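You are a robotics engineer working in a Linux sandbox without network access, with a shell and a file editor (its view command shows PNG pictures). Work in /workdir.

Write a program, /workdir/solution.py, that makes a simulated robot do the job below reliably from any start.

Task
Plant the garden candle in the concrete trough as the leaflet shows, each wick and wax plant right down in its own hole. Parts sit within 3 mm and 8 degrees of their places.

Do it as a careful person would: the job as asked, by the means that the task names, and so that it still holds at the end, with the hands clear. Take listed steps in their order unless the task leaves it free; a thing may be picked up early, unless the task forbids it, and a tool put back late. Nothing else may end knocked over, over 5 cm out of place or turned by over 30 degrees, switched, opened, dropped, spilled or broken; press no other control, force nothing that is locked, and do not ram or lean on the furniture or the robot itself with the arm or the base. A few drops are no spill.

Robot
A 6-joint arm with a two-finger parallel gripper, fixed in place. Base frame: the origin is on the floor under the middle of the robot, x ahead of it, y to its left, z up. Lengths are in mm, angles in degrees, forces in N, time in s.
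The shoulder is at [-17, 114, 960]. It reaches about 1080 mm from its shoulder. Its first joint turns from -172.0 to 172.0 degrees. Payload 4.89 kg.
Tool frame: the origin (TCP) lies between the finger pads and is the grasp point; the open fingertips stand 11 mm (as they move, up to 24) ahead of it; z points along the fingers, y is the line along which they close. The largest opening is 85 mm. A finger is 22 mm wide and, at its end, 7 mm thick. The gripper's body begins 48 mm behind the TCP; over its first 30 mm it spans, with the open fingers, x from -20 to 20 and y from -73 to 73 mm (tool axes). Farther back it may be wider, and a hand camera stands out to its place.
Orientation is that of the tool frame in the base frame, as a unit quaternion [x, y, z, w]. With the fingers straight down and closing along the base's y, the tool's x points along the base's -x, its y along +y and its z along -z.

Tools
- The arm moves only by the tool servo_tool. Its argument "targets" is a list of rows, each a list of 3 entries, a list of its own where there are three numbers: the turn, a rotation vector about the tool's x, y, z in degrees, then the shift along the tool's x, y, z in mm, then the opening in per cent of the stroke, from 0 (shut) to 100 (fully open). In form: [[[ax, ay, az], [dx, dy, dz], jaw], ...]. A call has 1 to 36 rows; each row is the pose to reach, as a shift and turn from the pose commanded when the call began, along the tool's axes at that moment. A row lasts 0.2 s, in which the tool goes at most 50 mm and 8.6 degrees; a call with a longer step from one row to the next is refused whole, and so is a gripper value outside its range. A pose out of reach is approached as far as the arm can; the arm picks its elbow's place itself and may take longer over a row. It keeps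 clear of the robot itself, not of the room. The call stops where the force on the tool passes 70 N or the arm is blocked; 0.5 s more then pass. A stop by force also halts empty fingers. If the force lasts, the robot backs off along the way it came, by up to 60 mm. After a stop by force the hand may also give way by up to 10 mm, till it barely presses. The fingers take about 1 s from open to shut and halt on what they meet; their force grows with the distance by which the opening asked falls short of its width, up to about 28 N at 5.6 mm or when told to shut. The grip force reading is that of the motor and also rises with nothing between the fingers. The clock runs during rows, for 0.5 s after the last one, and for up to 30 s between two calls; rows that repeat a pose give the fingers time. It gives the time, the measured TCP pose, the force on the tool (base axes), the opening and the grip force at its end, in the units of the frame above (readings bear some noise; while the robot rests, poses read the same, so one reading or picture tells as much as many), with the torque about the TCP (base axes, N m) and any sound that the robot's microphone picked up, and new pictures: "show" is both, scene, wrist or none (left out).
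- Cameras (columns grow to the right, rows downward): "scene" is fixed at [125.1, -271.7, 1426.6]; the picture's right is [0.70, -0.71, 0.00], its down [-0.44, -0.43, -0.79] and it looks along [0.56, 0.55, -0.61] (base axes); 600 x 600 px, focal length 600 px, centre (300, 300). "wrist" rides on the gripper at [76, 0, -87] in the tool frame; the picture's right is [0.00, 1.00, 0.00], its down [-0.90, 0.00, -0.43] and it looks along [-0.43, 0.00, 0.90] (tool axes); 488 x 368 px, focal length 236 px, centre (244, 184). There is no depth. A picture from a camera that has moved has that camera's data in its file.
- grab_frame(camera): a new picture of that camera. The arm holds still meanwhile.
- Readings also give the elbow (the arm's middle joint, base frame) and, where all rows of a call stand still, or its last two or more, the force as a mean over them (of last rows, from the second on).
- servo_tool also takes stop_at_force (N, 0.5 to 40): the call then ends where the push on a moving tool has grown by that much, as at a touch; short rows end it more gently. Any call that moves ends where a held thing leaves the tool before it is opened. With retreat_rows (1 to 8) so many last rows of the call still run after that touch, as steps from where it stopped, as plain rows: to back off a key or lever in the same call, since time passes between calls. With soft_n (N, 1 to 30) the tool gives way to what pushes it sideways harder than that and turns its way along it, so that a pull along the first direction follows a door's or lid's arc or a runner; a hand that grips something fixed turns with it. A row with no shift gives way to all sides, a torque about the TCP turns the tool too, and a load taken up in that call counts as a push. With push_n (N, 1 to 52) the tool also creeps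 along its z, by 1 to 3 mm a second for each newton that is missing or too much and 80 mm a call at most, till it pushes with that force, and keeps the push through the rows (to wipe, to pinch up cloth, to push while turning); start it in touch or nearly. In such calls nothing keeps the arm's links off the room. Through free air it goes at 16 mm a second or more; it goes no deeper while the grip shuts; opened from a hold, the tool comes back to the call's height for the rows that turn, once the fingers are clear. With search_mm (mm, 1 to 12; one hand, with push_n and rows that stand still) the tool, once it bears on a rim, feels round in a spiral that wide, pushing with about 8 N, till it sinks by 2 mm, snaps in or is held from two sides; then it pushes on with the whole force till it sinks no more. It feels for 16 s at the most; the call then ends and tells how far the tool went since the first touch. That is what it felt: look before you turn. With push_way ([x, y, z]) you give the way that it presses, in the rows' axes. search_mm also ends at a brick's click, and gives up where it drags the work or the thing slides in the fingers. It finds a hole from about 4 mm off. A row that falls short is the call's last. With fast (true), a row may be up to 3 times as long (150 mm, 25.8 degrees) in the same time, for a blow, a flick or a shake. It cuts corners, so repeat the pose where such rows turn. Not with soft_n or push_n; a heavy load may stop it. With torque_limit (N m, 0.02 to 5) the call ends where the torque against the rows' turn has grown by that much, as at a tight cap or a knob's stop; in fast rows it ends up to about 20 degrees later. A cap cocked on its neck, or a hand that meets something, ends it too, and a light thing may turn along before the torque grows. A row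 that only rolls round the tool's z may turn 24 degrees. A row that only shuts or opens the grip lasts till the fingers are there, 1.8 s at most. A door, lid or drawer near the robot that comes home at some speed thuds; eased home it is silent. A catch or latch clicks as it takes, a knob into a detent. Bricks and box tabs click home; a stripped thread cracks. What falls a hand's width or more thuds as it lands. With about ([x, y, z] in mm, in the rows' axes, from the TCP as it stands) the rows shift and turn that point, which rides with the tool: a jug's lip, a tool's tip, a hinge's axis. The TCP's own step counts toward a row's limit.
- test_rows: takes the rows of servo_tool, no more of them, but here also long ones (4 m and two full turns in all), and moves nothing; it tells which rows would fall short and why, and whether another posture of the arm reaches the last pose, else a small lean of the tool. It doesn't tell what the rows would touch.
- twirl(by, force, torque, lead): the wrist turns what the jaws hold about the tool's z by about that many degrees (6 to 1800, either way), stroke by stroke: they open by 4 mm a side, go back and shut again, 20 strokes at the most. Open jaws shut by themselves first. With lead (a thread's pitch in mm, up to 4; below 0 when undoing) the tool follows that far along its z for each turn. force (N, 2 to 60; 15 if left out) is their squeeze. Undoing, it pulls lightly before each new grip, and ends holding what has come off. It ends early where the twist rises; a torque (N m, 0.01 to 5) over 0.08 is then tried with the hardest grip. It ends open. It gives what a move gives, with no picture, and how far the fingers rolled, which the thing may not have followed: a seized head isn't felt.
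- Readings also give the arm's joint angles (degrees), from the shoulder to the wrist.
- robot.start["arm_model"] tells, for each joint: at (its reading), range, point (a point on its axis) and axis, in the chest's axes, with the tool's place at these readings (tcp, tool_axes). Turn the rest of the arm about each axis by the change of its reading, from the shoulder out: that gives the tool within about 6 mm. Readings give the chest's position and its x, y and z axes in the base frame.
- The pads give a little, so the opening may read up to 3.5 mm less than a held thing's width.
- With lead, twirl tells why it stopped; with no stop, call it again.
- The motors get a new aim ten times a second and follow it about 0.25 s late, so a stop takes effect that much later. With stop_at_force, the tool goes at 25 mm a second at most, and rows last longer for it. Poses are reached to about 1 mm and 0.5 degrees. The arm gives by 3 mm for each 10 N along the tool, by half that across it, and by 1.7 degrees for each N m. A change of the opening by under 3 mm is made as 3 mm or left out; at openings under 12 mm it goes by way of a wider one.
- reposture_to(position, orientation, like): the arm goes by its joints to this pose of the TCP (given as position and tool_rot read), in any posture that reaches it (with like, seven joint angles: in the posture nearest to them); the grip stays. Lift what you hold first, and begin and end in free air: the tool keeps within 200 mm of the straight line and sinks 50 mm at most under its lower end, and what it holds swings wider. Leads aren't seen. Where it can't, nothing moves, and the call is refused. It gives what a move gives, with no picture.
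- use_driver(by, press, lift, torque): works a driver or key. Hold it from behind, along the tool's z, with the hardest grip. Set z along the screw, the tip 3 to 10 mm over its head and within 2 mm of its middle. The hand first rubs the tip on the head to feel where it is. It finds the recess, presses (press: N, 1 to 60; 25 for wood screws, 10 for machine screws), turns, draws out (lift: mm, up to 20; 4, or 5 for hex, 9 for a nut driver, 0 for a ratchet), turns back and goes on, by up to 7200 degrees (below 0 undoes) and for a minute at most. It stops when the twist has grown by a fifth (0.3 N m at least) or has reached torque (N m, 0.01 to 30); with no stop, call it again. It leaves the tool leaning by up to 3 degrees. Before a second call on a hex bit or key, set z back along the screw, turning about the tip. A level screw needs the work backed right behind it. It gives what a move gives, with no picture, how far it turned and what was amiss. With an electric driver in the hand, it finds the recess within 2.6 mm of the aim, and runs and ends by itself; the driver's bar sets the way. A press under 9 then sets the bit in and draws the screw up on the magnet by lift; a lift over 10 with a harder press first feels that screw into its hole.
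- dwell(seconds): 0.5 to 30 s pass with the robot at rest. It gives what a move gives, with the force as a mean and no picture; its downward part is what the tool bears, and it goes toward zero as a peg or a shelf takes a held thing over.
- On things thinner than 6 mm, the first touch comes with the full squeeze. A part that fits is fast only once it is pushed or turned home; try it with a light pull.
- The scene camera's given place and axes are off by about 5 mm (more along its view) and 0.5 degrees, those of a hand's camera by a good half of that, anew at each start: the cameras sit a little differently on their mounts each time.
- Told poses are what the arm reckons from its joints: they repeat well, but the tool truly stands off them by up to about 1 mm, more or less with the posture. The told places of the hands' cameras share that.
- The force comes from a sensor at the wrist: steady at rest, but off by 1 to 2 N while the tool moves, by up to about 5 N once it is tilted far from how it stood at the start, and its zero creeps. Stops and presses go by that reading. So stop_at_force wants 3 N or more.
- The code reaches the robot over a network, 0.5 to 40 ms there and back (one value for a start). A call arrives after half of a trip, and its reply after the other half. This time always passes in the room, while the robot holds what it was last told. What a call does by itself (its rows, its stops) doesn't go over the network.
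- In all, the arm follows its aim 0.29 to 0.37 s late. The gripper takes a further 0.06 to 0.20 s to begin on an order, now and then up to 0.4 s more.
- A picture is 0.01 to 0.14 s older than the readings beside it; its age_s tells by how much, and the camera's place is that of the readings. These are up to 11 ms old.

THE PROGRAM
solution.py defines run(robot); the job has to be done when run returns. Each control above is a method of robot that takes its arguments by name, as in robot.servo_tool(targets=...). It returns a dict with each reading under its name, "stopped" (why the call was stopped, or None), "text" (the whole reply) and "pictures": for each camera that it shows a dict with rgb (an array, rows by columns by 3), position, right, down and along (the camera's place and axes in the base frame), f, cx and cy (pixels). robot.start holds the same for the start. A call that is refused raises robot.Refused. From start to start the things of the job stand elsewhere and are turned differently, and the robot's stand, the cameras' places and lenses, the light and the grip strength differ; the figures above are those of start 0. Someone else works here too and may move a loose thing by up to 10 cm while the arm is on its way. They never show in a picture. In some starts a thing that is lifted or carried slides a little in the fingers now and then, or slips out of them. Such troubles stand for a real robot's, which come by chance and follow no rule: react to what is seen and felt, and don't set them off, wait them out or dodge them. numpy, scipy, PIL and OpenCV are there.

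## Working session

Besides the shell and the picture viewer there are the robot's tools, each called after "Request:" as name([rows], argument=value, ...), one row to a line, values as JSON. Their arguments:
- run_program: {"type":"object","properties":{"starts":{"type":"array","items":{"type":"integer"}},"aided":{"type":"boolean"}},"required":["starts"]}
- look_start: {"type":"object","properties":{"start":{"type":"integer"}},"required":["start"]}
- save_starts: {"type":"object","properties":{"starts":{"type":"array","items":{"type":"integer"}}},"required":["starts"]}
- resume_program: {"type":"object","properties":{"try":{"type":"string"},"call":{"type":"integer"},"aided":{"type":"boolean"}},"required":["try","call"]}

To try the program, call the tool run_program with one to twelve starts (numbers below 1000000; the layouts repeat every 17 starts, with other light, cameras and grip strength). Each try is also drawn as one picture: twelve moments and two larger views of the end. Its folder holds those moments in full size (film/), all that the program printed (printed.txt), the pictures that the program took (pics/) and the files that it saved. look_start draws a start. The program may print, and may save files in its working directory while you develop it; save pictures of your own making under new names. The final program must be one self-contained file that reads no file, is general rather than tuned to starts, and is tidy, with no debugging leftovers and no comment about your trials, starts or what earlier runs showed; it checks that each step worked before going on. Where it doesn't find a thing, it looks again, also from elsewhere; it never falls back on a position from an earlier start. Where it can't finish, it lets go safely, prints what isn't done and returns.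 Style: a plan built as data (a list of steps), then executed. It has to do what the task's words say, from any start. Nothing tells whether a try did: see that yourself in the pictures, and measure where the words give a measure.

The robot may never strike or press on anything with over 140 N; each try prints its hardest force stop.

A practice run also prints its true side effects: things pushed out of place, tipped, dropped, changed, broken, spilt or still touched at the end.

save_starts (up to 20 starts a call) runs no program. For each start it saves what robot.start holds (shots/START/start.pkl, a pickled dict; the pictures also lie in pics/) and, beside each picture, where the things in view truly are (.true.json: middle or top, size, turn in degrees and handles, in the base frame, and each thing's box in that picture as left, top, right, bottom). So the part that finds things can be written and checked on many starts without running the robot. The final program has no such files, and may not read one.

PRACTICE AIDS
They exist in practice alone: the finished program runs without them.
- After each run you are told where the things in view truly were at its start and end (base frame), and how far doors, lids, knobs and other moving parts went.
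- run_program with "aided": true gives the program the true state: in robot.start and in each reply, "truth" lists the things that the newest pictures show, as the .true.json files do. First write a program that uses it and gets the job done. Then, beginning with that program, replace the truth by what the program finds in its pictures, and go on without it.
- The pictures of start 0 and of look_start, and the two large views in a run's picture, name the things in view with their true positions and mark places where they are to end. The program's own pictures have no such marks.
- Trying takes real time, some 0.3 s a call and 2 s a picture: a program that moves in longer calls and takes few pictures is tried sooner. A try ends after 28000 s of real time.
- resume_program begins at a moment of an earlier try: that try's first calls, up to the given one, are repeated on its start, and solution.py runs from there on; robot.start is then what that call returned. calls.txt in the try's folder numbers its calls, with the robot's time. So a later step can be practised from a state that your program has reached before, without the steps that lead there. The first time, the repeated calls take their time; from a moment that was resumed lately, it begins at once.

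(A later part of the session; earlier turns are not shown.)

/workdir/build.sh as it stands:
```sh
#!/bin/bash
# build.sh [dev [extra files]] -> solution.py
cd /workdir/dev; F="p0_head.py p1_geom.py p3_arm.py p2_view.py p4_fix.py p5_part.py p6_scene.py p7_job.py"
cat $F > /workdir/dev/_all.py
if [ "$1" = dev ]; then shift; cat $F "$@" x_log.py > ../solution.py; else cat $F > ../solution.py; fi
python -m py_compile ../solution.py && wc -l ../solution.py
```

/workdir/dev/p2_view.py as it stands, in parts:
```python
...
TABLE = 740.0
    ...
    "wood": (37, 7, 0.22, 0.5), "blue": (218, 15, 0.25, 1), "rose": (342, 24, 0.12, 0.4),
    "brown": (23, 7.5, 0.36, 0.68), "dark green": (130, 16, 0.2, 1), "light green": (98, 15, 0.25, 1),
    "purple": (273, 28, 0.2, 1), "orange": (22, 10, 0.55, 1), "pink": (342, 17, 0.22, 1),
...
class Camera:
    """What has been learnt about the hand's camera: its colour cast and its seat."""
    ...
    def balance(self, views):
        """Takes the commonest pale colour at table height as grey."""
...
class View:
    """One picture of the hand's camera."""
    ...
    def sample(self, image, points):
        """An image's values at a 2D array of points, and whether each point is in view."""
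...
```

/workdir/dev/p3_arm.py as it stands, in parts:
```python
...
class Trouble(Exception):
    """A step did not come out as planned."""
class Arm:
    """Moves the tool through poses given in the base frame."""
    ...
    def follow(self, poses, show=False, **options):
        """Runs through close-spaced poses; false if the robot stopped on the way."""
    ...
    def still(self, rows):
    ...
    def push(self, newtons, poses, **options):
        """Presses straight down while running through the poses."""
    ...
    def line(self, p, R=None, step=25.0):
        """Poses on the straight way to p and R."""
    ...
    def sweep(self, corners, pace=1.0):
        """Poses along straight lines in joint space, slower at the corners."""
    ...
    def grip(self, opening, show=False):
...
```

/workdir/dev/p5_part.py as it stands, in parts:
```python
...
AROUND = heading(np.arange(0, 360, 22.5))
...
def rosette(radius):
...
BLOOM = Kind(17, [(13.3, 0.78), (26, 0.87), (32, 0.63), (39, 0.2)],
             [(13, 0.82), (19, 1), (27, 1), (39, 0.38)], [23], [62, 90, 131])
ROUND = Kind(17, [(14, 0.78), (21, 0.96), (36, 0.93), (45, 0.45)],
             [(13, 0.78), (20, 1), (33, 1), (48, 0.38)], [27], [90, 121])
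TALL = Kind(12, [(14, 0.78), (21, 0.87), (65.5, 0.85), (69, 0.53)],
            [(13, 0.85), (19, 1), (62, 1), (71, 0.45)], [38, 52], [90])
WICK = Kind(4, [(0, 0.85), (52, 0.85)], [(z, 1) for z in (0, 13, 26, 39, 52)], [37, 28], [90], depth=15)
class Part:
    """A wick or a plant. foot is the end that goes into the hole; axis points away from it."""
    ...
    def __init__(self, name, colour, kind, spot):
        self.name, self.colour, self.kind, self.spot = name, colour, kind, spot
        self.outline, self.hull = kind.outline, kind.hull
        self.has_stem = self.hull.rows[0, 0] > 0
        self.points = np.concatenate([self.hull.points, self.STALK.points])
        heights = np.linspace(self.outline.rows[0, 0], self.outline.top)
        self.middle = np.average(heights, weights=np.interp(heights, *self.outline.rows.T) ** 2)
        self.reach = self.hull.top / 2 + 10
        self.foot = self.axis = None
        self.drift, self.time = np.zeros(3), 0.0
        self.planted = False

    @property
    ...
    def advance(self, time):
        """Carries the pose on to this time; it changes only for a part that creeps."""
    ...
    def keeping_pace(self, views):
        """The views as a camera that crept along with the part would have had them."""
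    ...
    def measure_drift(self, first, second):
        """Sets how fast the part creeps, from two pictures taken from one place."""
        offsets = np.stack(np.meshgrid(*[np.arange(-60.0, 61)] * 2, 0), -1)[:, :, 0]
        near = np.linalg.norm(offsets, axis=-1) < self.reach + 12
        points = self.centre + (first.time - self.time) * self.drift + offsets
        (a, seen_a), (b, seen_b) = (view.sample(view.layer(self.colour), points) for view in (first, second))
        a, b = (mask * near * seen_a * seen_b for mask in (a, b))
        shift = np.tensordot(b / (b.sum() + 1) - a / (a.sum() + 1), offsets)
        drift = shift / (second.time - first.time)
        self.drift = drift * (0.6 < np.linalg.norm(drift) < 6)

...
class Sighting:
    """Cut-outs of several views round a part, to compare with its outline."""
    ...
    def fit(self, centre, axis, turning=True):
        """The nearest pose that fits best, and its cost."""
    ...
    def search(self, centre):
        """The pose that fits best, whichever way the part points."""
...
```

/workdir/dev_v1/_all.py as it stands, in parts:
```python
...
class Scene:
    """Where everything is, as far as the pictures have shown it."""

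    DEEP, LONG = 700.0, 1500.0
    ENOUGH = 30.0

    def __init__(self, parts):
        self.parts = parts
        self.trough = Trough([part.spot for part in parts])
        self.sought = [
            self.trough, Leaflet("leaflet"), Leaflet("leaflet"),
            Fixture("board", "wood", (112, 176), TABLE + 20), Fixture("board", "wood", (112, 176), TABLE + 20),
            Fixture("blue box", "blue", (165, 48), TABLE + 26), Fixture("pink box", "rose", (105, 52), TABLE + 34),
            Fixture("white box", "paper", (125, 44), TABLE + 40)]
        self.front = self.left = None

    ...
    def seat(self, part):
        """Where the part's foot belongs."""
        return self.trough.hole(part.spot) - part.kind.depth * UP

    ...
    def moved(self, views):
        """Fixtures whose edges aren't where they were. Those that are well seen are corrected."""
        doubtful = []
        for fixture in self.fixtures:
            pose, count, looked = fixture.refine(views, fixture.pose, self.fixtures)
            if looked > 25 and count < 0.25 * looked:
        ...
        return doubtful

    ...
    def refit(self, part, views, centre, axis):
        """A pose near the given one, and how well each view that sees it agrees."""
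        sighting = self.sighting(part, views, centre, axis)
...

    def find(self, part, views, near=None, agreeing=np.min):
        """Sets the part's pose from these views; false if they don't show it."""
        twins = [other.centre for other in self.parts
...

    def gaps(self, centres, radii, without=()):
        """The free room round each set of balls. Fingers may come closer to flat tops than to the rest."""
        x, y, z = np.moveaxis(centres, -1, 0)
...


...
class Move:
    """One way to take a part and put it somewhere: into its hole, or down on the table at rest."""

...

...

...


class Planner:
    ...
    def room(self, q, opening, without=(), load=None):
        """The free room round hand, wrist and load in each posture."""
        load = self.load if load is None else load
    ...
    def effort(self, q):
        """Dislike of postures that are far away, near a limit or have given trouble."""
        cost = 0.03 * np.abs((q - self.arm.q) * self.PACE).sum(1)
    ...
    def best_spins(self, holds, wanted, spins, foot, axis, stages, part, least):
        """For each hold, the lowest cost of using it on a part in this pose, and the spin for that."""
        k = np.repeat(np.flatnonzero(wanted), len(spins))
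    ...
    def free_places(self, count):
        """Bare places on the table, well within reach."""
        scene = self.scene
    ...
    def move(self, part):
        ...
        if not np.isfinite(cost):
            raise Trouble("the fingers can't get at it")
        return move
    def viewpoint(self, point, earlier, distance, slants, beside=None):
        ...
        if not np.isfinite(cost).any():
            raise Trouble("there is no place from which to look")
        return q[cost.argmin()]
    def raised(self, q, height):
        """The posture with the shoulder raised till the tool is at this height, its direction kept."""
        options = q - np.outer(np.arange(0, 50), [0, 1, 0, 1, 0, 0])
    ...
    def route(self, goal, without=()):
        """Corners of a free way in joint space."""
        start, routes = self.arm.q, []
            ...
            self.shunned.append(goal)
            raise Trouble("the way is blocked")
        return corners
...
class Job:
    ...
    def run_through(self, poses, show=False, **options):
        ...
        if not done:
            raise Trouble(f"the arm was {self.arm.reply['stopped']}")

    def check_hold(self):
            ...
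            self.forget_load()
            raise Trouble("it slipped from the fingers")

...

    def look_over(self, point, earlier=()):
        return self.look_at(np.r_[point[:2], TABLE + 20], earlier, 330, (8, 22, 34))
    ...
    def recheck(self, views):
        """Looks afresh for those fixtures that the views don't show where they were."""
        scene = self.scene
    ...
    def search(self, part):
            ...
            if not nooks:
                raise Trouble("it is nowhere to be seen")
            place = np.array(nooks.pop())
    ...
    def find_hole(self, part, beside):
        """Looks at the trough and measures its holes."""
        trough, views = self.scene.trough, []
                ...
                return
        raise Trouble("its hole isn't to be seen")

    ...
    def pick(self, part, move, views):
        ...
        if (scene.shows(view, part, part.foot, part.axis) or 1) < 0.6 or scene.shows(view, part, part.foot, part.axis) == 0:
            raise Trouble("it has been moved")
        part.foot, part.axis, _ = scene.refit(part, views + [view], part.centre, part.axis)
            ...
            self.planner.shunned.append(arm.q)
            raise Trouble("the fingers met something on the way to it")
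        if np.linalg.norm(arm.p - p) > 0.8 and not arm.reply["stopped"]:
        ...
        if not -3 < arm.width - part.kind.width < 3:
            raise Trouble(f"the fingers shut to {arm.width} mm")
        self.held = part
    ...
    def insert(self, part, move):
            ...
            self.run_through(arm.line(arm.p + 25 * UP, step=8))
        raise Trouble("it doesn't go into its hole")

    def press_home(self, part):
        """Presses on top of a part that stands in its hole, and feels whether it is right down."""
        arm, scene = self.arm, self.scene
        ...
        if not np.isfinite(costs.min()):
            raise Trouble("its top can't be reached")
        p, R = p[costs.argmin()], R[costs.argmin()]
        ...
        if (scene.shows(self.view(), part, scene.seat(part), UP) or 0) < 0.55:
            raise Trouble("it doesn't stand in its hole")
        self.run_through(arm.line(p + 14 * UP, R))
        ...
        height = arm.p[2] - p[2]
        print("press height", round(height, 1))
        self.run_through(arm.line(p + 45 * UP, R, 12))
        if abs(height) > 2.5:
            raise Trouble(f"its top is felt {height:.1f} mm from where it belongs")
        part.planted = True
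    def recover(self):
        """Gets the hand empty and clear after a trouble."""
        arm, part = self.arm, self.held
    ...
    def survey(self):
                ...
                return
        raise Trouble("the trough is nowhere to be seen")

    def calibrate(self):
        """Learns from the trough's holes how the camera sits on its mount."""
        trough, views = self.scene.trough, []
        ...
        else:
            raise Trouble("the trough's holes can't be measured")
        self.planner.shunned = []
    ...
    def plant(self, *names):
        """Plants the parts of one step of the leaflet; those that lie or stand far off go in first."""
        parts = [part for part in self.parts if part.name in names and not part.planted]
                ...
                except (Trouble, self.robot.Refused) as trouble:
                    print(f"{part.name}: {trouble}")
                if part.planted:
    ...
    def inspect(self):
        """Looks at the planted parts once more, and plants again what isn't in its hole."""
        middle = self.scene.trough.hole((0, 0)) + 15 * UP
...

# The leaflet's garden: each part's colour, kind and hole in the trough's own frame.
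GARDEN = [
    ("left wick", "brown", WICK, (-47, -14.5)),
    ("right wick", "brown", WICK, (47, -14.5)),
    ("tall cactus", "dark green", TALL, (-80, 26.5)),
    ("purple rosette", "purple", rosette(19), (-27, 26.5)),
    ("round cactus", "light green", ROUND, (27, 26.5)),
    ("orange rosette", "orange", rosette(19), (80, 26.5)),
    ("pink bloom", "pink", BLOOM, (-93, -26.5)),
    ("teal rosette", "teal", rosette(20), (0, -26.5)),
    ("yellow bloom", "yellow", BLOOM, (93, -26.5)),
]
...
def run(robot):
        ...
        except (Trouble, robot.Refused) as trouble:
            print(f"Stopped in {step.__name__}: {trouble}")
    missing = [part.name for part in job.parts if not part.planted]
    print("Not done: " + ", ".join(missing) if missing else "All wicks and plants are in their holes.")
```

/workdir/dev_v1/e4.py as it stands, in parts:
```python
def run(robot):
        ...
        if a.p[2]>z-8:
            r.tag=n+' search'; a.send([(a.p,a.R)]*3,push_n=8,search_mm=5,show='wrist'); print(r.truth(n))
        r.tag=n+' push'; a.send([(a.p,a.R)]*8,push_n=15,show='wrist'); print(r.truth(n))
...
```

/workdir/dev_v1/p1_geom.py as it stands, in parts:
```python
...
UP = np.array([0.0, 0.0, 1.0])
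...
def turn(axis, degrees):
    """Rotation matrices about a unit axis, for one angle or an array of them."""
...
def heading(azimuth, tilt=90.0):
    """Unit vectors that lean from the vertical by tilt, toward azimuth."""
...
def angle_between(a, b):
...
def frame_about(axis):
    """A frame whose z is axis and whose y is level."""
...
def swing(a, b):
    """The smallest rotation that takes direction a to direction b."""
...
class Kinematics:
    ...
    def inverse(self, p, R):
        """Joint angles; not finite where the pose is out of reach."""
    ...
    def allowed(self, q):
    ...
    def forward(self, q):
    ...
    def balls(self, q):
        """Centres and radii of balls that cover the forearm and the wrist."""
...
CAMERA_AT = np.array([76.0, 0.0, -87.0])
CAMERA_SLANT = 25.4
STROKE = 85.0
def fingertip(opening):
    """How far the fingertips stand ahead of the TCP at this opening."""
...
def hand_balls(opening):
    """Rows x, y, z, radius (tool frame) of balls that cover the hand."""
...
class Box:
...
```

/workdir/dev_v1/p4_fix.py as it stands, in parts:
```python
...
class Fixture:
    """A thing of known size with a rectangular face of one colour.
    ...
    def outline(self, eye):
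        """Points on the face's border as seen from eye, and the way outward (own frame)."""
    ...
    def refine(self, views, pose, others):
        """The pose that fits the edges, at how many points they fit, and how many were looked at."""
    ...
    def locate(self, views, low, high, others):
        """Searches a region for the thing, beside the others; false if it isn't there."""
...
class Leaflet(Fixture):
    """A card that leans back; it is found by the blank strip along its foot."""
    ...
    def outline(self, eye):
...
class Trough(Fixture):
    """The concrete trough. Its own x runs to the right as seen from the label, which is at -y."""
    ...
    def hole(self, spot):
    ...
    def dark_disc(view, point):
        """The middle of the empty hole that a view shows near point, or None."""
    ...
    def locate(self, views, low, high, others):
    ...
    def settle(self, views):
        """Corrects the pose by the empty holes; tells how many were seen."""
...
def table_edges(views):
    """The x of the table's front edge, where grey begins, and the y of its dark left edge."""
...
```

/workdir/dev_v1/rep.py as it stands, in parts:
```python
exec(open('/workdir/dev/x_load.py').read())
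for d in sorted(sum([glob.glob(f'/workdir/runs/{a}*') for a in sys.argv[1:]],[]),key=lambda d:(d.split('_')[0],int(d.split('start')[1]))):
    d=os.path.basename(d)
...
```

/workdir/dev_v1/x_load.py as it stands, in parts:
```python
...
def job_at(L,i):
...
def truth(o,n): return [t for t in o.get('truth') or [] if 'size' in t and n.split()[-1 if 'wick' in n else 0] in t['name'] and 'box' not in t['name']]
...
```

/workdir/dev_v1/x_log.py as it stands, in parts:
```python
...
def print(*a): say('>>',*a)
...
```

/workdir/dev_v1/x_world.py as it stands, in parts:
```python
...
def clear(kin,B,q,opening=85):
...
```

```bash
cd /workdir && cat > dev/p6_scene.py <<'E'


# ---------------------------------------------------------------- the scene

class Scene:
    """Where everything is, as far as the pictures have shown it."""

    DEEP, LONG = 700.0, 1600.0
    ENOUGH = 30.0

    def __init__(self, parts):
        self.parts = parts
        self.trough = Trough([part.spot for part in parts])
        self.sought = [
            self.trough, Leaflet("leaflet"), Leaflet("leaflet"),
            Fixture("board", "wood", (112, 176), TABLE + 20), Fixture("board", "wood", (112, 176), TABLE + 20),
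            Fixture("blue box", "blue", (165, 48), TABLE + 26), Fixture("pink box", "rose", (105, 52), TABLE + 34),
            Fixture("white box", "paper", (125, 44), TABLE + 40)]
        self.front = self.left = None

    @property
    def fixtures(self):
        return [fixture for fixture in self.sought if fixture.pose is not None]

    @property
    def boards(self):
        return [fixture for fixture in self.fixtures if fixture.name == "board"]

    @property
    def region(self):
        return np.array([[self.front, self.left - self.LONG], [self.front + self.DEEP, self.left]])

    def solids(self, without=()):
        return [solid for fixture in self.fixtures if fixture not in without for solid in fixture.solids()]

    def placed(self, without=()):
        return [part for part in self.parts if part.foot is not None and part not in without]

    def distance(self, points, without=()):
        """From each point to the nearest thing on the table."""
        return np.min([thing.distance(points) for thing in self.solids(without) + self.placed(without)], 0)

    def twins(self, part):
        return [other for other in self.placed([part]) if other.colour == part.colour]

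    def decoys(self, part):
        """Other things that show the part's colour."""
        printed = [solid for fixture in self.fixtures for solid in fixture.solids()
                   if fixture.name == "leaflet" or (fixture.colour, part.colour) == ("rose", "pink")]
        return printed + [Box(twin.centre, frame_about(twin.axis), [7, 7, twin.middle + 3]) for twin in self.twins(part)]

    def map_fixtures(self, views):
        self.front, self.left = table_edges(views)
        for fixture in self.sought:
            if fixture.pose is None:
                fixture.locate(views, *self.region, self.fixtures)

    def seat(self, part):
        """Where the part's foot belongs."""
        return self.trough.hole(part.spot) - part.kind.depth * UP

    def carry_along(self):
        for part in self.parts:
            if part.planted:
                part.put(self.seat(part), UP)

    def moved(self, views):
        """Fixtures whose edges aren't where they were. Those that are well seen are corrected."""
        doubtful = []
        for fixture in self.fixtures:
            pose, count, looked = fixture.refine(views, fixture.pose, self.fixtures)
            if looked > 25 and count < 0.25 * looked:
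                doubtful.append(fixture)
            elif count > 40 and fixture is not self.trough:
                fixture.pose = pose
        return doubtful

    def sighting(self, part, views, centre, axis):
        return Sighting(part, part.keeping_pace(views), centre, axis, self.solids(), self.decoys(part))

    def agreement(self, part, views):
        """How well each view agrees with the part's pose, leaving out those in which it would be hidden."""
        overlap, seen = self.sighting(part, views, part.centre, part.axis).overlaps(part.centre, part.axis)
        return overlap[seen > 0.3]

    def refit(self, part, views, centre, axis):
        """A pose near the given one, and how well each view that sees it agrees."""
        sighting = self.sighting(part, views, centre, axis)
        if axis[2] < 1:
            centre, axis, _ = sighting.fit(centre, axis)
        if angle_between(axis, UP) < (27 if part.has_stem else 6):
            centre, axis = sighting.fit(centre, UP, turning=False)[0], UP
        overlap, seen = sighting.overlaps(centre, axis)
        foot = centre - part.middle * axis
        gap = foot[2] - part.lowest(axis) - TABLE
        return foot - (gap if gap < 3 else 0) * UP, axis, overlap[seen > 0.3]

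    def unrest(self, part, foot, axis):
        """By how many millimetres a pose floats, overhangs its support or cuts into something."""
        points = foot + part.points @ frame_about(axis).T
        gaps = np.minimum(self.distance(points, [part]), points[:, 2] - TABLE)
        support = cv2.convexHull(points[gaps < max(gaps.min(), 0) + 4, :2].astype("f4"))
        overhang = -cv2.pointPolygonTest(support, (foot + part.middle * axis)[:2].tolist(), True)
        cut = -gaps.min() if axis[2] < 0.94 else 0
        return np.maximum(np.array([gaps.min(), overhang, cut]) - 3, 0).sum()

    def find(self, part, views, near=None, agreeing=np.min):
        """Sets the part's pose from these views; false if they don't show it."""
        guesses = part.guesses(part.keeping_pace(views), self.solids(), self.decoys(part), self.region)
        found = []
        for guess in itertools.chain([] if near is None else [near], itertools.islice(guesses, 10)):
            seeing = [view for view in views if view.sample(view.free, guess[None, None])[1].item() > 0.5]
            seeing = sorted(seeing, key=lambda view: np.linalg.norm(view.at - guess))[:4]
            if not seeing:
                continue
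            centre, axis, _ = self.sighting(part, seeing, guess, None).search(guess)
            foot, axis, overlaps = self.refit(part, seeing, centre, axis)
            if len(overlaps) and all(twin.distance(foot + part.middle * axis) > 3 for twin in self.twins(part)):
                doubt = min(0.015 * self.unrest(part, foot, axis), 0.3 if len(overlaps) > 1 else 0.1)
                found.append((agreeing(overlaps) - 0.1 / len(overlaps) - doubt, foot, axis))
                if found[-1][0] > 0.62:
                    break
        quality, foot, axis = max(found, key=lambda item: item[0], default=(0, None, None))
        if quality > (0.5 if agreeing is np.min else 0.4):
            part.foot, part.axis = foot, axis
            return True
        return False

    def gaps(self, centres, radii, without=()):
        """The free room round each set of balls. Fingers may come closer to flat tops than to the rest."""
        x, y, z = np.moveaxis(centres, -1, 0)
        room = np.minimum(np.minimum(z - TABLE + 2, self.left - 4 - y), self.front + self.DEEP - x)
        room = np.minimum(room - radii, self.ENOUGH).ravel()
        points, radii = centres.reshape(-1, 3), np.broadcast_to(radii, x.shape).ravel()
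        reach = radii + self.ENOUGH
        for k, thing in enumerate(self.solids(without) + self.placed(without)):
            low, high = thing.bounds
            near = np.flatnonzero(points[:, 2] - reach < high[2])
            for i in (0, 1):
                near = near[np.abs(points[near, i] - (low[i] + high[i]) / 2) < reach[near] + (high[i] - low[i]) / 2]
            wax = 2 * (k == 0) * (points[near, 2] > high[2])
            room[near] = np.minimum(room[near], thing.distance(points[near]) - radii[near] + wax)
        return room.reshape(x.shape).min(-1)


# ---------------------------------------------------------------- planning

DOWN = np.diag([-1.0, 1.0, -1.0])
LEANS = np.r_[np.arange(-112.5, 113, 7.5), -150, -135, -120, 120, 135, 150]
SPINS = np.arange(0, 360, 15.0)

# Where on the pad a part is gripped (behind the fingertip, off its middle) and how much that is disliked.
PAD_SPOTS = [(11, 0, 0), (7.5, 0, 3), (5.5, 0, 6), (5.5, 4, 9), (5.5, -4, 9)]
CORNER_SPOTS = [(2.6, 0, 15), (2.2, 8.5, 25), (2.2, -8.5, 25)]


class Holds:
    """Ways to hold a part: across its axis, where lean 0 holds it from above, or by its two ends."""

    def __init__(self, part, endways=False):
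        self.endways = endways
        self.width = part.hull.top if endways else part.kind.width
        if endways:
            ways = [(-90, twist, part.hull.top / 2, 40) for twist in (-90, 90)]
        else:
            ways = [(lean, 0, height, 3 * k) for lean in LEANS for k, height in enumerate(part.kind.grips)]
        spots = PAD_SPOTS + (CORNER_SPOTS if part.kind is WICK else [])
        lean, twist, self.height, extra, depth, side, cost = np.array([a + b for a in ways for b in spots]).T
        self.cost = cost + extra
        self.R = DOWN @ turn([0, 1.0, 0], lean) @ turn(UP, twist)
        self.point = np.stack([side, 0 * side, fingertip(self.width) - depth], 1)

    def tool(self, k, spin, foot, frame):
        """The tool's pose for hold k, turned by spin about the part's axis, which is the frame's z."""
        R = frame @ turn(UP, spin) @ self.R[k]
        return foot + self.height[k][..., None] * frame[:, 2] - (R @ self.point[k][..., None])[..., 0], R


class Move:
    """One way to take a part and put it somewhere: into its hole, or down on the table at rest."""

    def __init__(self, part, holds, k, opening, pick_spin, put_spin, rest):
        self.part, self.frame = part, frame_about(part.axis)
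        self.holds, self.k, self.opening = holds, k, opening
        self.pick_spin, self.put_spin, self.rest = pick_spin, put_spin, rest

    def pick(self):
        frame = swing(self.frame[:, 2], self.part.axis) @ self.frame
        return self.holds.tool(self.k, self.pick_spin, self.part.foot, frame)

    def put(self, foot, axis):
        return self.holds.tool(self.k, self.put_spin, foot, frame_about(axis))


class Planner:
    BACK, LIFT, LET_GO = 45.0, 35.0, 8.0
    PACE = np.array([1, 1, 1, 0.45, 0.45, 0.2])
    # How much wider than the part the fingers open, the least room round them, and the dislike of that.
    MARGINS = [(14, 2.0, 0), (8, 1.5, 20), (6, -1.0, 80)]

    def __init__(self, arm, scene):
        self.arm, self.kin, self.scene = arm, arm.kin, scene
        self.load = np.zeros((0, 3))
        self.shunned = []

    def room(self, q, opening, without=(), loaded=True):
        """The free room round hand, wrist and load in each posture."""
        load = self.load if loaded else self.load[:0]
        hand = hand_balls(round(min(opening, STROKE)))
        p, R = self.kin.forward(q)
        local = np.concatenate([hand[:, :3], load])
        links, link_radii = self.kin.balls(q)
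        centres = np.concatenate([p[:, None] + local @ R.transpose(0, 2, 1), links], 1)
        radii = np.r_[hand[:, 3] + 2 * (hand[:, 2] < -40), np.zeros(len(load)), link_radii + 7]
        return self.scene.gaps(centres.astype("f4"), radii.astype("f4"), without)

    def effort(self, q):
        """Dislike of postures that are far away, near a limit or have given trouble."""
        cost = 0.03 * np.abs((q - self.arm.q) * self.PACE).sum(1)
        cost += 0.6 * np.maximum(15 - np.minimum(q - self.kin.LOW, self.kin.HIGH - q), 0).sum(1)
        for bad in self.shunned:
            cost += 60 * np.exp(-np.abs(q - bad).max(1) / 25)
        return cost

    def rate(self, p, R, stages, without, least):
        """The cost of each pose. Stages are (way back along the tool, shift, opening) from it."""
        tilt = angle_between(R[:, :, 2], -UP)
        live = np.flatnonzero(tilt < 85)
        room = np.full(len(p), np.inf)
        for back, shift, opening in stages:
            q = self.kin.inverse(p[live] - back * R[live, :, 2] + shift, R[live])
            reached = self.kin.allowed(q)
            live, q = live[reached], q[reached]
            room[live] = np.minimum(room[live], self.room(q, opening, without, loaded=False))
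            live = live[room[live] > least]
        cost = np.full(len(p), np.inf)
        cost[live] = (self.effort(self.kin.inverse(p[live], R[live])) + (tilt[live] / 10) ** 2
                      + 1.2 * np.maximum(7 - room[live], 0) ** 2)
        return cost

    def best_spins(self, part, holds, wanted, spins, foot, axis, opening, least):
        """For each hold, the lowest cost of using it on a part in this pose, and the spin for that."""
        stages = [(back, 0, opening) for back in (0, 15, 30, self.BACK)]
        stages += [(0, up * UP, holds.width) for up in (0, 15, self.LIFT)]
        k = np.repeat(np.flatnonzero(wanted), len(spins))
        p, R = holds.tool(k, np.resize(spins, len(k)), foot, frame_about(axis))
        cost = np.full((len(wanted), len(spins)), np.inf)
        cost[wanted] = self.rate(p, R, stages, [part], least).reshape(-1, len(spins))
        return cost.min(1), spins[cost.argmin(1)]

    def free_places(self, count):
        """Bare places on the table, well within reach."""
        scene = self.scene
        x, y = np.meshgrid(np.arange(scene.front + 70, 850, 15), scene.trough.pose[1] + np.arange(-360, 361, 15))
        points = np.stack([x.ravel(), y.ravel(), np.full(x.size, TABLE + 15)], 1)
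        room = np.minimum(scene.distance(points), scene.left - 100 - points[:, 1])
        out = np.linalg.norm(points[:, :2] - self.kin.base[:2], axis=1)
        scores = np.minimum(room, 110) - 0.15 * np.abs(out - 560) - 0.03 * np.linalg.norm(points - self.arm.p, axis=1)
        scores[room < 45] = -np.inf
        for _ in range(count):
            if np.isfinite(scores.max()):
                best = points[scores.argmax()]
                yield np.r_[best[:2], TABLE]
                scores[np.linalg.norm(points - best, axis=1) < 90] = -np.inf

    def rests(self, part):
        """Poses in which the part could be laid down, and how much each is disliked."""
        tilt = angle_between(part.axis, UP)
        for place, lying, way in itertools.product(self.free_places(3), part.kind.rests, (60, 90, 120, -60, -90, -120)):
            axis = heading(np.degrees(np.arctan2(place[1], place[0])) + way, lying)
            foot = place - part.middle * axis * [1, 1, 0] + part.lowest(axis) * UP
            yield (foot, axis), 50 + 0.6 * lying + 80 * (lying > tilt - 15)

    def moves(self, part, holds, into_hole, spare, least):
        """Each goal's best move with these holds, and its cost."""
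        opening, loose = min(holds.width + spare, STROKE), holds.width + self.LET_GO
        everything = np.ones(len(holds.cost), bool)
        picks, spins = self.best_spins(part, holds, everything, SPINS, part.foot, part.axis, opening, least)
        picks = picks + holds.cost
        wanted = np.isfinite(picks)

        def best(rest, detour, *goal):
            puts, put_spins = self.best_spins(part, holds, wanted, *goal)
            k = np.argmin(picks + puts)
            return picks[k] + puts[k] + detour, Move(part, holds, k, opening, spins[k], put_spins[k], rest)

        found = []
        if wanted.any() and into_hole and not holds.endways:
            found.append(best(None, 0, SPINS, self.scene.seat(part), UP, loose, 1.0))
        if wanted.any() and not (found and found[0][0] < 70):
            found += [best(rest, detour, np.array([0.0, 180.0]), *rest, loose, 2.0) for rest, detour in self.rests(part)]
        return found

    def move(self, part, into_hole):
        """The best way to bring the part into its hole, or else into a better pose; None if it is hemmed in."""
        cost, move = np.inf, None
        for spare, least, worry in self.MARGINS[:2 if self.shunned else 3]:
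            for holds in (Holds(part), Holds(part, endways=True)):
                for new, other in self.moves(part, holds, into_hole, spare, least):
                    if new + worry < cost:
                        cost, move = new + worry, other
                if cost < worry + 130:
                    return move
        return move

    def touch(self, spot, shifts, without):
        """The best pose for the shut fingertips to rest on a spot and go through these shifts, or None."""
        azimuth, lean, spin = (a.ravel() for a in np.meshgrid(np.arange(0, 360, 45), [0, 15, 30], SPINS))
        R = Rotation.from_rotvec(heading(azimuth) * lean[:, None], degrees=True).as_matrix() @ turn(UP, spin) @ DOWN
        p = spot - fingertip(0) * R[:, :, 2]
        costs = self.rate(p, R, [(0, shift, 0) for shift in (0, 20 * UP, 55 * UP, *shifts)], without, 1.5)
        return (p[costs.argmin()], R[costs.argmin()]) if np.isfinite(costs.min()) else None

    def ways_out(self, points, without):
        """Level directions in which a body can slide, those toward the most room first."""
        ways = heading(SPINS)
        moved = points + np.arange(0, 41, 10)[:, None, None, None] * ways[:, None]
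        room = np.minimum(self.scene.distance(moved, without), moved[..., 0] - self.scene.front - 10).min(-1)
        return [ways[k] for k in np.argsort(-room[-1]) if room[:, k].min() > room[0, k] - 2]

    def viewpoint(self, marks, earlier, distance, slants, beside=None, without=()):
        """A posture from which the camera sees the marks from a new side."""
        point = marks.mean(0)
        azimuth, slant, roll, way = (a.ravel() for a in np.meshgrid(
            np.arange(0, 360, 30), slants, np.arange(0, 360, 30), distance * np.array([1, 1.25, 1.6])))
        out = heading(azimuth, slant)
        side = heading(azimuth + 90)
        frames = np.stack([np.cross(side, -out), side, -out], -1)
        R = frames @ turn(UP, roll) @ turn([0, 1.0, 0], CAMERA_SLANT - 9)
        eyes = point + way[:, None] * out
        q = self.kin.inverse(eyes - R @ CAMERA_AT, R)
        good = self.kin.allowed(q)
        q, out, way = q[good], out[good], way[good]
        cost = self.effort(q) + 25 * (way / distance - 1) + 0.1 * angle_between(R[good, :, 2], -UP)
        if beside is not None:
            cost += 0.15 * np.abs((q - beside) * self.PACE).sum(1)
        for view in earlier:
            cost += 0.8 * np.maximum(65 - angle_between(out, view.at - point), 0)
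        lines = marks[:, None, None] + np.linspace(8, 0.9 * distance, 20)[:, None, None] * out
        cost += 90 * (self.scene.distance(lines, without) < 2).any(1).mean(0)
        cost[self.room(q, self.arm.opening) < 18] = np.inf
        if not np.isfinite(cost).any():
            raise Trouble("there is no place from which to look")
        return q[cost.argmin()]

    def raised(self, q, height):
        """The posture with the shoulder raised till the tool is at this height, its direction kept."""
        options = q - np.outer(np.arange(0, 50), [0, 1, 0, 1, 0, 0])
        options = options[self.kin.allowed(options) | (np.arange(50) == 0)]
        return options[np.abs(self.kin.forward(options)[0][:, 2] - height).argmin()]

    def route(self, goal):
        """Corners of a free way in joint space."""
        start, routes = self.arm.q, []
        for height in (None, 830, 870, 910, 960, 1020, 1100, 1200):
            corners = [start] + ([self.raised(q, height) for q in (start, goal)] if height else []) + [goal]
            corners = [start] + [b for a, b in zip(corners, corners[1:]) if np.abs(a - b).max() > 0.01]
            q = np.concatenate([start[None]] + [np.linspace(a, b, int(np.abs((b - a) * self.PACE).max() * 1.5) + 2)
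                                                for a, b in zip(corners, corners[1:])])
            room = self.room(q, self.arm.opening)
            run = np.cumsum(np.r_[0, np.abs(np.diff(q, axis=0) * self.PACE).max(1)])
            needed = np.minimum(np.minimum(room[0] - 1 + 1.5 * run, room[-1] - 1 + 1.5 * (run[-1] - run)), 20)
            routes.append(((room - needed).min(), corners))
            if routes[-1][0] >= 0:
                break
        shortfall, corners = max(routes, key=lambda item: item[0])
        if shortfall < -12:
            self.shunned.append(goal)
            raise Trouble("the way is blocked")
        return corners
E
cat > dev/p7_job.py <<'E'


# ---------------------------------------------------------------- the job

class Job:
    # Tool positions and outward leans from which the camera sees the whole table.
    SURVEY = [(430, 540, 1040, 0), (430, 220, 1040, 0), (430, -100, 1040, 0), (570, 40, 1040, 0),
              (570, 400, 1040, 0), (720, 520, 1060, 12), (720, 200, 1060, 12), (720, -160, 1060, 12)]
    ATTEMPTS = 14

    def __init__(self, robot, parts):
        self.robot, self.parts = robot, parts
        self.arm, self.camera, self.scene = Arm(robot), Camera(), Scene(parts)
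        self.planner = Planner(self.arm, self.scene)
        self.overview, self.drawn_aside = [], []
        self.held = self.held_width = None

    # Moving and looking.

    def view(self):
        reply = self.arm.reply
        if "wrist" not in reply["pictures"]:
            reply = dict(reply, pictures=self.robot.grab_frame(camera="wrist")["pictures"])
        return View(reply, self.camera)

    def run_through(self, poses, show=False):
        done = self.arm.follow(poses, show)
        self.check_hold()
        if not done:
            raise Trouble(f"the arm was {self.arm.reply['stopped']}")

    def check_hold(self):
        if self.held and abs(self.arm.width - self.held_width) > 4:
            self.held.last_seen, self.held_width = self.arm.p, self.arm.width
            if self.arm.width > 3:
                raise Trouble("it has shifted in the fingers")
            self.forget_load()
            raise Trouble("it slipped from the fingers")

    def go(self, q, show=False):
        corners = self.planner.route(q)
        try:
            self.run_through(self.arm.sweep(corners) or self.arm.still(1), show)
        except Trouble:
            self.planner.shunned.append(q)
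            raise

    def look_at(self, marks, earlier, distance, slants, **wishes):
        self.go(self.planner.viewpoint(np.atleast_2d(marks), earlier, distance, slants, **wishes), show=True)
        return self.view()

    def look_over(self, place):
        """Two views of the table round a place."""
        views = []
        for _ in range(2):
            views.append(self.look_at(np.r_[place[:2], TABLE + 20], views, 330, (8, 22, 34)))
        return views

    def sweep_table(self):
        poses = self.SURVEY if self.arm.p[1] > 220 else self.SURVEY[2::-1] + self.SURVEY[4:2:-1] + self.SURVEY[:4:-1]
        views = []
        for *position, lean in poses:
            q = self.arm.kin.inverse(np.array(position, float), turn([0, 1.0, 0], -lean) @ DOWN)
            corners = [self.arm.q, q] if self.scene.front is None else self.planner.route(q)
            self.run_through(self.arm.sweep(corners) or self.arm.still(1), show=True)
            views.append(self.view())
        return views

    def recheck(self, views):
        """Looks afresh for those fixtures that the views don't show where they were."""
        scene = self.scene
        doubtful = scene.moved(views)
        for fixture in doubtful:
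            place = fixture.pose[:2]
            fresh = self.look_over(place)
            others = [other for other in scene.fixtures if other not in doubtful]
            if fixture.locate(fresh, place - 260, place + 260, others) and fixture is scene.trough:
                scene.trough.settle(fresh)
                scene.carry_along()
        return doubtful

    def leads(self, part):
        """Yields whenever the part seems to be found: where it was, round there, or anywhere on the table."""
        scene = self.scene
        if part.foot is not None:
            yield
        likely = [] if part.last_seen is None else [part.last_seen]
        likely += [board.pose for board in scene.boards[::-1]] * (part.kind is WICK)
        nooks = [scene.trough.pose] + [(scene.front + x, scene.left - y)
                                       for x, y in ((550, 800), (550, 150), (150, 1200), (450, 1200))]
        for place in likely + [None] + nooks:
            part.put(None, None)
            views = self.sweep_table() if place is None else self.look_over(place)
            self.recheck(views)
            if any(scene.find(part, some, agreeing=np.median) for some in [views] + [[view] for view in views]):
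                yield
        part.put(None, None)

    def close_views(self, part, count):
        """Views from several sides that agree on how the part lies; None if it isn't there."""
        scene, arm, views, pair = self.scene, self.arm, [], None
        for _ in range(count + 4):
            part.advance(arm.clock + 4)
            marks = part.centre + np.outer([-0.3, 0, 0.3], part.hull.top * part.axis)
            views.append(self.look_at(marks, views, 170, (20, 38, 54), without=[part]))
            part.advance(views[-1].time)
            if not scene.find(part, views, near=part.centre):
                views, pair = views[-1:], None
                if self.recheck(views):
                    views = []
                    continue
                if not scene.find(part, views):
                    return None
            if pair is None:
                self.run_through(arm.still(8), show=True)
                pair = views[-1], self.view()
            part.measure_drift(*pair)
            if len(scene.agreement(part, views)) >= count:
                return views
        return None

    def examine(self, part, count=3):
        """Finds out how a part lies, and its loose neighbours too."""
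        scene = self.scene
        for _ in self.leads(part):
            views = self.close_views(part, count)
            if views:
                break
        else:
            raise Trouble("it is nowhere to be seen")
        part.last_seen = part.centre
        if len(views) > 1:
            if self.recheck(views):
                scene.find(part, views, near=part.centre)
            for other in scene.placed([part]):
                if not other.planted and np.linalg.norm(other.centre - part.centre) < 110:
                    scene.find(other, views, near=other.centre)
        return views

    def find_hole(self, part, beside):
        """Looks at the trough and measures its holes."""
        trough, views = self.scene.trough, []
        for _ in range(5):
            marks = trough.hole(part.spot) + 6 * AROUND[::4]
            views.append(self.look_at(marks, views, 190, (8, 20, 32), beside=beside))
            if self.recheck(views[-1:]):
                views = []
                continue
            trough.settle(views[-1:])
            self.scene.carry_along()
            if trough.dark_disc(views[-1], trough.hole(part.spot)) is not None:
                return
        raise Trouble("its hole isn't to be seen")

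    # Handling.

    def forget_load(self):
        self.held, self.planner.load = None, np.zeros((0, 3))

    def pick(self, part, move, views):
        arm, scene = self.arm, self.scene
        arm.opening = min(move.holds.width + 14, STROKE)
        p, R = move.pick()
        self.go(arm.kin.inverse(p - Planner.BACK * R[:, 2], R), show=True)
        view = self.view()
        part.advance(view.time)
        part.foot, part.axis, _ = scene.refit(part, views + [view, view], part.centre, part.axis)
        if np.any(scene.agreement(part, [view]) < 0.55):
            raise Trouble("it has been moved")
        part.advance(arm.clock + 4)
        p, R = move.pick()
        arm.opening = move.opening
        self.run_through(arm.line(p - 30 * R[:, 2], R))
        part.advance(arm.clock + 2.6)
        p, R = move.pick()
        arm.follow(arm.line(p, R, 5), stop_at_force=6)
        if np.linalg.norm(arm.p - p) > 3.5:
            self.planner.shunned.append(arm.q)
            raise Trouble("the fingers met something on the way to it")
        if np.linalg.norm(arm.p - p) > 0.8 and not arm.reply["stopped"]:
            arm.follow([(p, R)], stop_at_force=6)
        arm.grip(0)
        if abs(arm.width - move.holds.width) > 3:
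            self.planner.shunned.append(arm.q)
            raise Trouble(f"the fingers shut to {arm.width} mm")
        self.held, self.held_width = part, arm.width
        self.planner.load = (part.foot + part.points @ frame_about(part.axis).T - arm.p) @ arm.R
        part.put(None, None)
        self.run_through(arm.line(arm.p + Planner.LIFT * UP, step=10))

    def let_go(self):
        arm = self.arm
        arm.grip(min(arm.width + Planner.LET_GO, STROKE))
        self.held.last_seen = arm.p
        self.forget_load()
        self.run_through(arm.line(arm.p - Planner.BACK * arm.R[:, 2], step=9))

    def lay_down(self, part, move):
        arm = self.arm
        p, R = move.put(*move.rest)
        self.go(arm.kin.inverse(p + Planner.LIFT * UP, R))
        self.run_through(arm.line(p + 13 * UP, R))
        arm.follow(arm.line(p - 1.5 * UP, R, 1.5), stop_at_force=3)
        self.check_hold()
        self.let_go()
        part.put(*move.rest)

    def insert(self, part, move):
        arm, scene = self.arm, self.scene
        depth = part.kind.depth
        for reach in (5, 9, 12):
            p, R = move.put(scene.seat(part), UP)
            self.find_hole(part, arm.kin.inverse(p + Planner.LIFT * UP, R))
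            p, R = move.put(scene.seat(part), UP)
            self.go(arm.kin.inverse(p + Planner.LIFT * UP, R))
            self.run_through(arm.line(p + (depth + 12) * UP, R))
            arm.follow(arm.line(p, R, 2), stop_at_force=4)
            self.check_hold()
            entered = max(p[2] + depth - 4.5, arm.p[2] - 6)
            for rows, options in ((6, {}), (3, {"search_mm": reach})):
                if arm.p[2] > entered:
                    arm.push(7, arm.still(rows), **options)
                    self.check_hold()
            if arm.p[2] <= entered:
                arm.push(15, arm.still(8))
                self.let_go()
                part.put(scene.seat(part), UP)
                return
            self.run_through(arm.line(arm.p + 25 * UP, step=8))
        raise Trouble("it doesn't go into its hole")

    def reach_over(self, p, R, show=False):
        self.arm.opening = 0
        self.go(self.arm.kin.inverse(p + 55 * UP, R), show)

    def feel_down(self, p, R, beyond):
        """Lowers the shut fingertips to a pose and a little beyond; tells whether they touched something."""
        self.run_through(self.arm.line(p + 14 * UP, R))
        return not self.arm.follow(self.arm.line(p - beyond * UP, R, 2), stop_at_force=4)

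    def press_home(self, part):
        """Presses on top of a part that stands in its hole, and feels whether it is right down."""
        arm, scene = self.arm, self.scene
        part.put(scene.seat(part), UP)
        pose = self.planner.touch(part.foot + part.hull.top * UP, [], [part])
        if pose is None:
            raise Trouble("its top can't be reached")
        p, R = pose
        self.reach_over(p, R, show=True)
        if np.any(scene.agreement(part, [self.view()]) < 0.45):
            raise Trouble("it doesn't stand in its hole")
        if self.feel_down(p, R, 3):
            arm.push(15, arm.still(8))
        height = arm.p[2] - p[2]
        print("press height", round(height, 1))
        self.run_through(arm.line(p + 45 * UP, R, 12))
        if abs(height) > 2.5:
            raise Trouble(f"its top is felt {height:.1f} mm from where it belongs")
        part.planted = True

    def draw(self, spots, body, without, length, newtons, sinking):
        """Slides a thing toward free room with the fingertips pressed on its top; gives the way, or None."""
        arm = self.arm
        for way, spot in itertools.product(self.planner.ways_out(body, without)[:8], spots):
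            pose = self.planner.touch(spot, [k * (length * way - sinking * UP) for k in (0.3, 0.6, 1)], without)
            if pose is not None:
                self.reach_over(*pose)
                if self.feel_down(*pose, 3 + sinking):
                    arm.push(newtons, arm.line(arm.p + length * way, step=3))
                self.run_through(arm.line(arm.p + 50 * UP, step=10))
                return length * way
        return None

    def make_room(self, part):
        """Draws a board a little away from a wick that lies beside it, or else the part itself into the open."""
        scene = self.scene
        for board in scene.boards * (part.kind is WICK):
            if board not in self.drawn_aside and 0 < board.solids()[0].distance(part.centre) < 22:
                self.drawn_aside.append(board)
                riders = [other for other in scene.placed([part]) if board.solids()[0].distance(other.foot) < 1]
                spots = board.place([(0, y, board.top) for y in (0, -30, 30, -55, 55)])
                spots = spots[scene.distance(spots, [board]) > 20]
                way = self.draw(spots, board.place(board.outline(UP)[0] - 10 * UP), [board, *riders], 30, 10, 0)
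                if way is not None:
                    board.pose = board.pose + way
                    for rider in riders:
                        rider.foot = rider.foot + way
                    return
        top = part.centre.copy()
        top[2] = part.foot[2] + part.lowest(-part.axis)
        body = part.centre + np.outer([-0.2, 0, 0.2], part.hull.top * part.axis)
        way = self.draw([top], body, [part], 45, 4, 10 * part.has_stem)
        if way is None:
            self.planner.shunned.clear()
            raise Trouble("the fingers can't get at it")
        part.foot = part.foot + way / 2

    def recover(self):
        """Gets the hand empty and clear after a trouble."""
        arm, planner = self.arm, self.planner
        if self.held:
            lowest = (planner.load @ arm.R.T)[:, 2].min()
            for place in planner.free_places(3):
                q = arm.kin.inverse(place + (Planner.LIFT - lowest) * UP, arm.R)
                if arm.kin.allowed(q) and planner.room(q[None], arm.width)[0] > 15:
                    self.go(q)
                    break
            arm.follow(arm.line(arm.p - 70 * UP, step=3), stop_at_force=4)
            self.let_go()
        elif planner.room(arm.q[None], arm.width)[0] < 15:
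            arm.grip(min(max(arm.width + 6, arm.opening), STROKE))
            arm.follow(arm.line(arm.p - 30 * arm.R[:, 2] + 10 * UP, step=8), stop_at_force=15)

    def shift(self, part, views, into_hole):
        """Takes a part into its hole, or to where it lies better; true if it went into the hole."""
        part.advance(self.arm.clock + 10)
        move = self.planner.move(part, into_hole)
        print("move", part.name, part.centre.round(1), "tilt", angle_between(part.axis, UP).round(), *(("k", move.k, "ends" * move.holds.endways, "rest", move.rest and angle_between(move.rest[1], UP).round()) if move else ("DRAW",)), *([f"drift {np.linalg.norm(part.drift):.1f}"] * int(part.drift.any())))
        if move is None:
            self.make_room(part)
            return False
        self.pick(part, move, views)
        if move.rest:
            self.lay_down(part, move)
        else:
            self.insert(part, move)
        return not move.rest

    def calm(self, part):
        """One go at a part that may be creeping over the table; true once it lies still."""
        self.examine(part, count=1)
        if not part.drift.any():
            return True
        self.shift(part, self.examine(part), into_hole=False)
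        return False

    def bring(self, part):
        """One go at planting a part; true once it is right down in its hole."""
        views = self.examine(part)
        in_hole = np.linalg.norm(part.foot[:2] - self.scene.seat(part)[:2]) < 4 and part.axis[2] > 0.97
        if in_hole or self.shift(part, views, into_hole=True):
            self.press_home(part)
        return part.planted

    def persist(self, action, part):
        """Repeats an action till it is done, or has failed in the same way again and again."""
        self.planner.shunned, troubles = [], []
        for _ in range(self.ATTEMPTS):
            try:
                self.recover()
                if action(part):
                    return
            except (Trouble, self.robot.Refused) as trouble:
                print(f"{part.name}: {trouble}")
                troubles.append(str(trouble))
                if troubles[-3:] == [str(trouble)] * 3 and not self.held:
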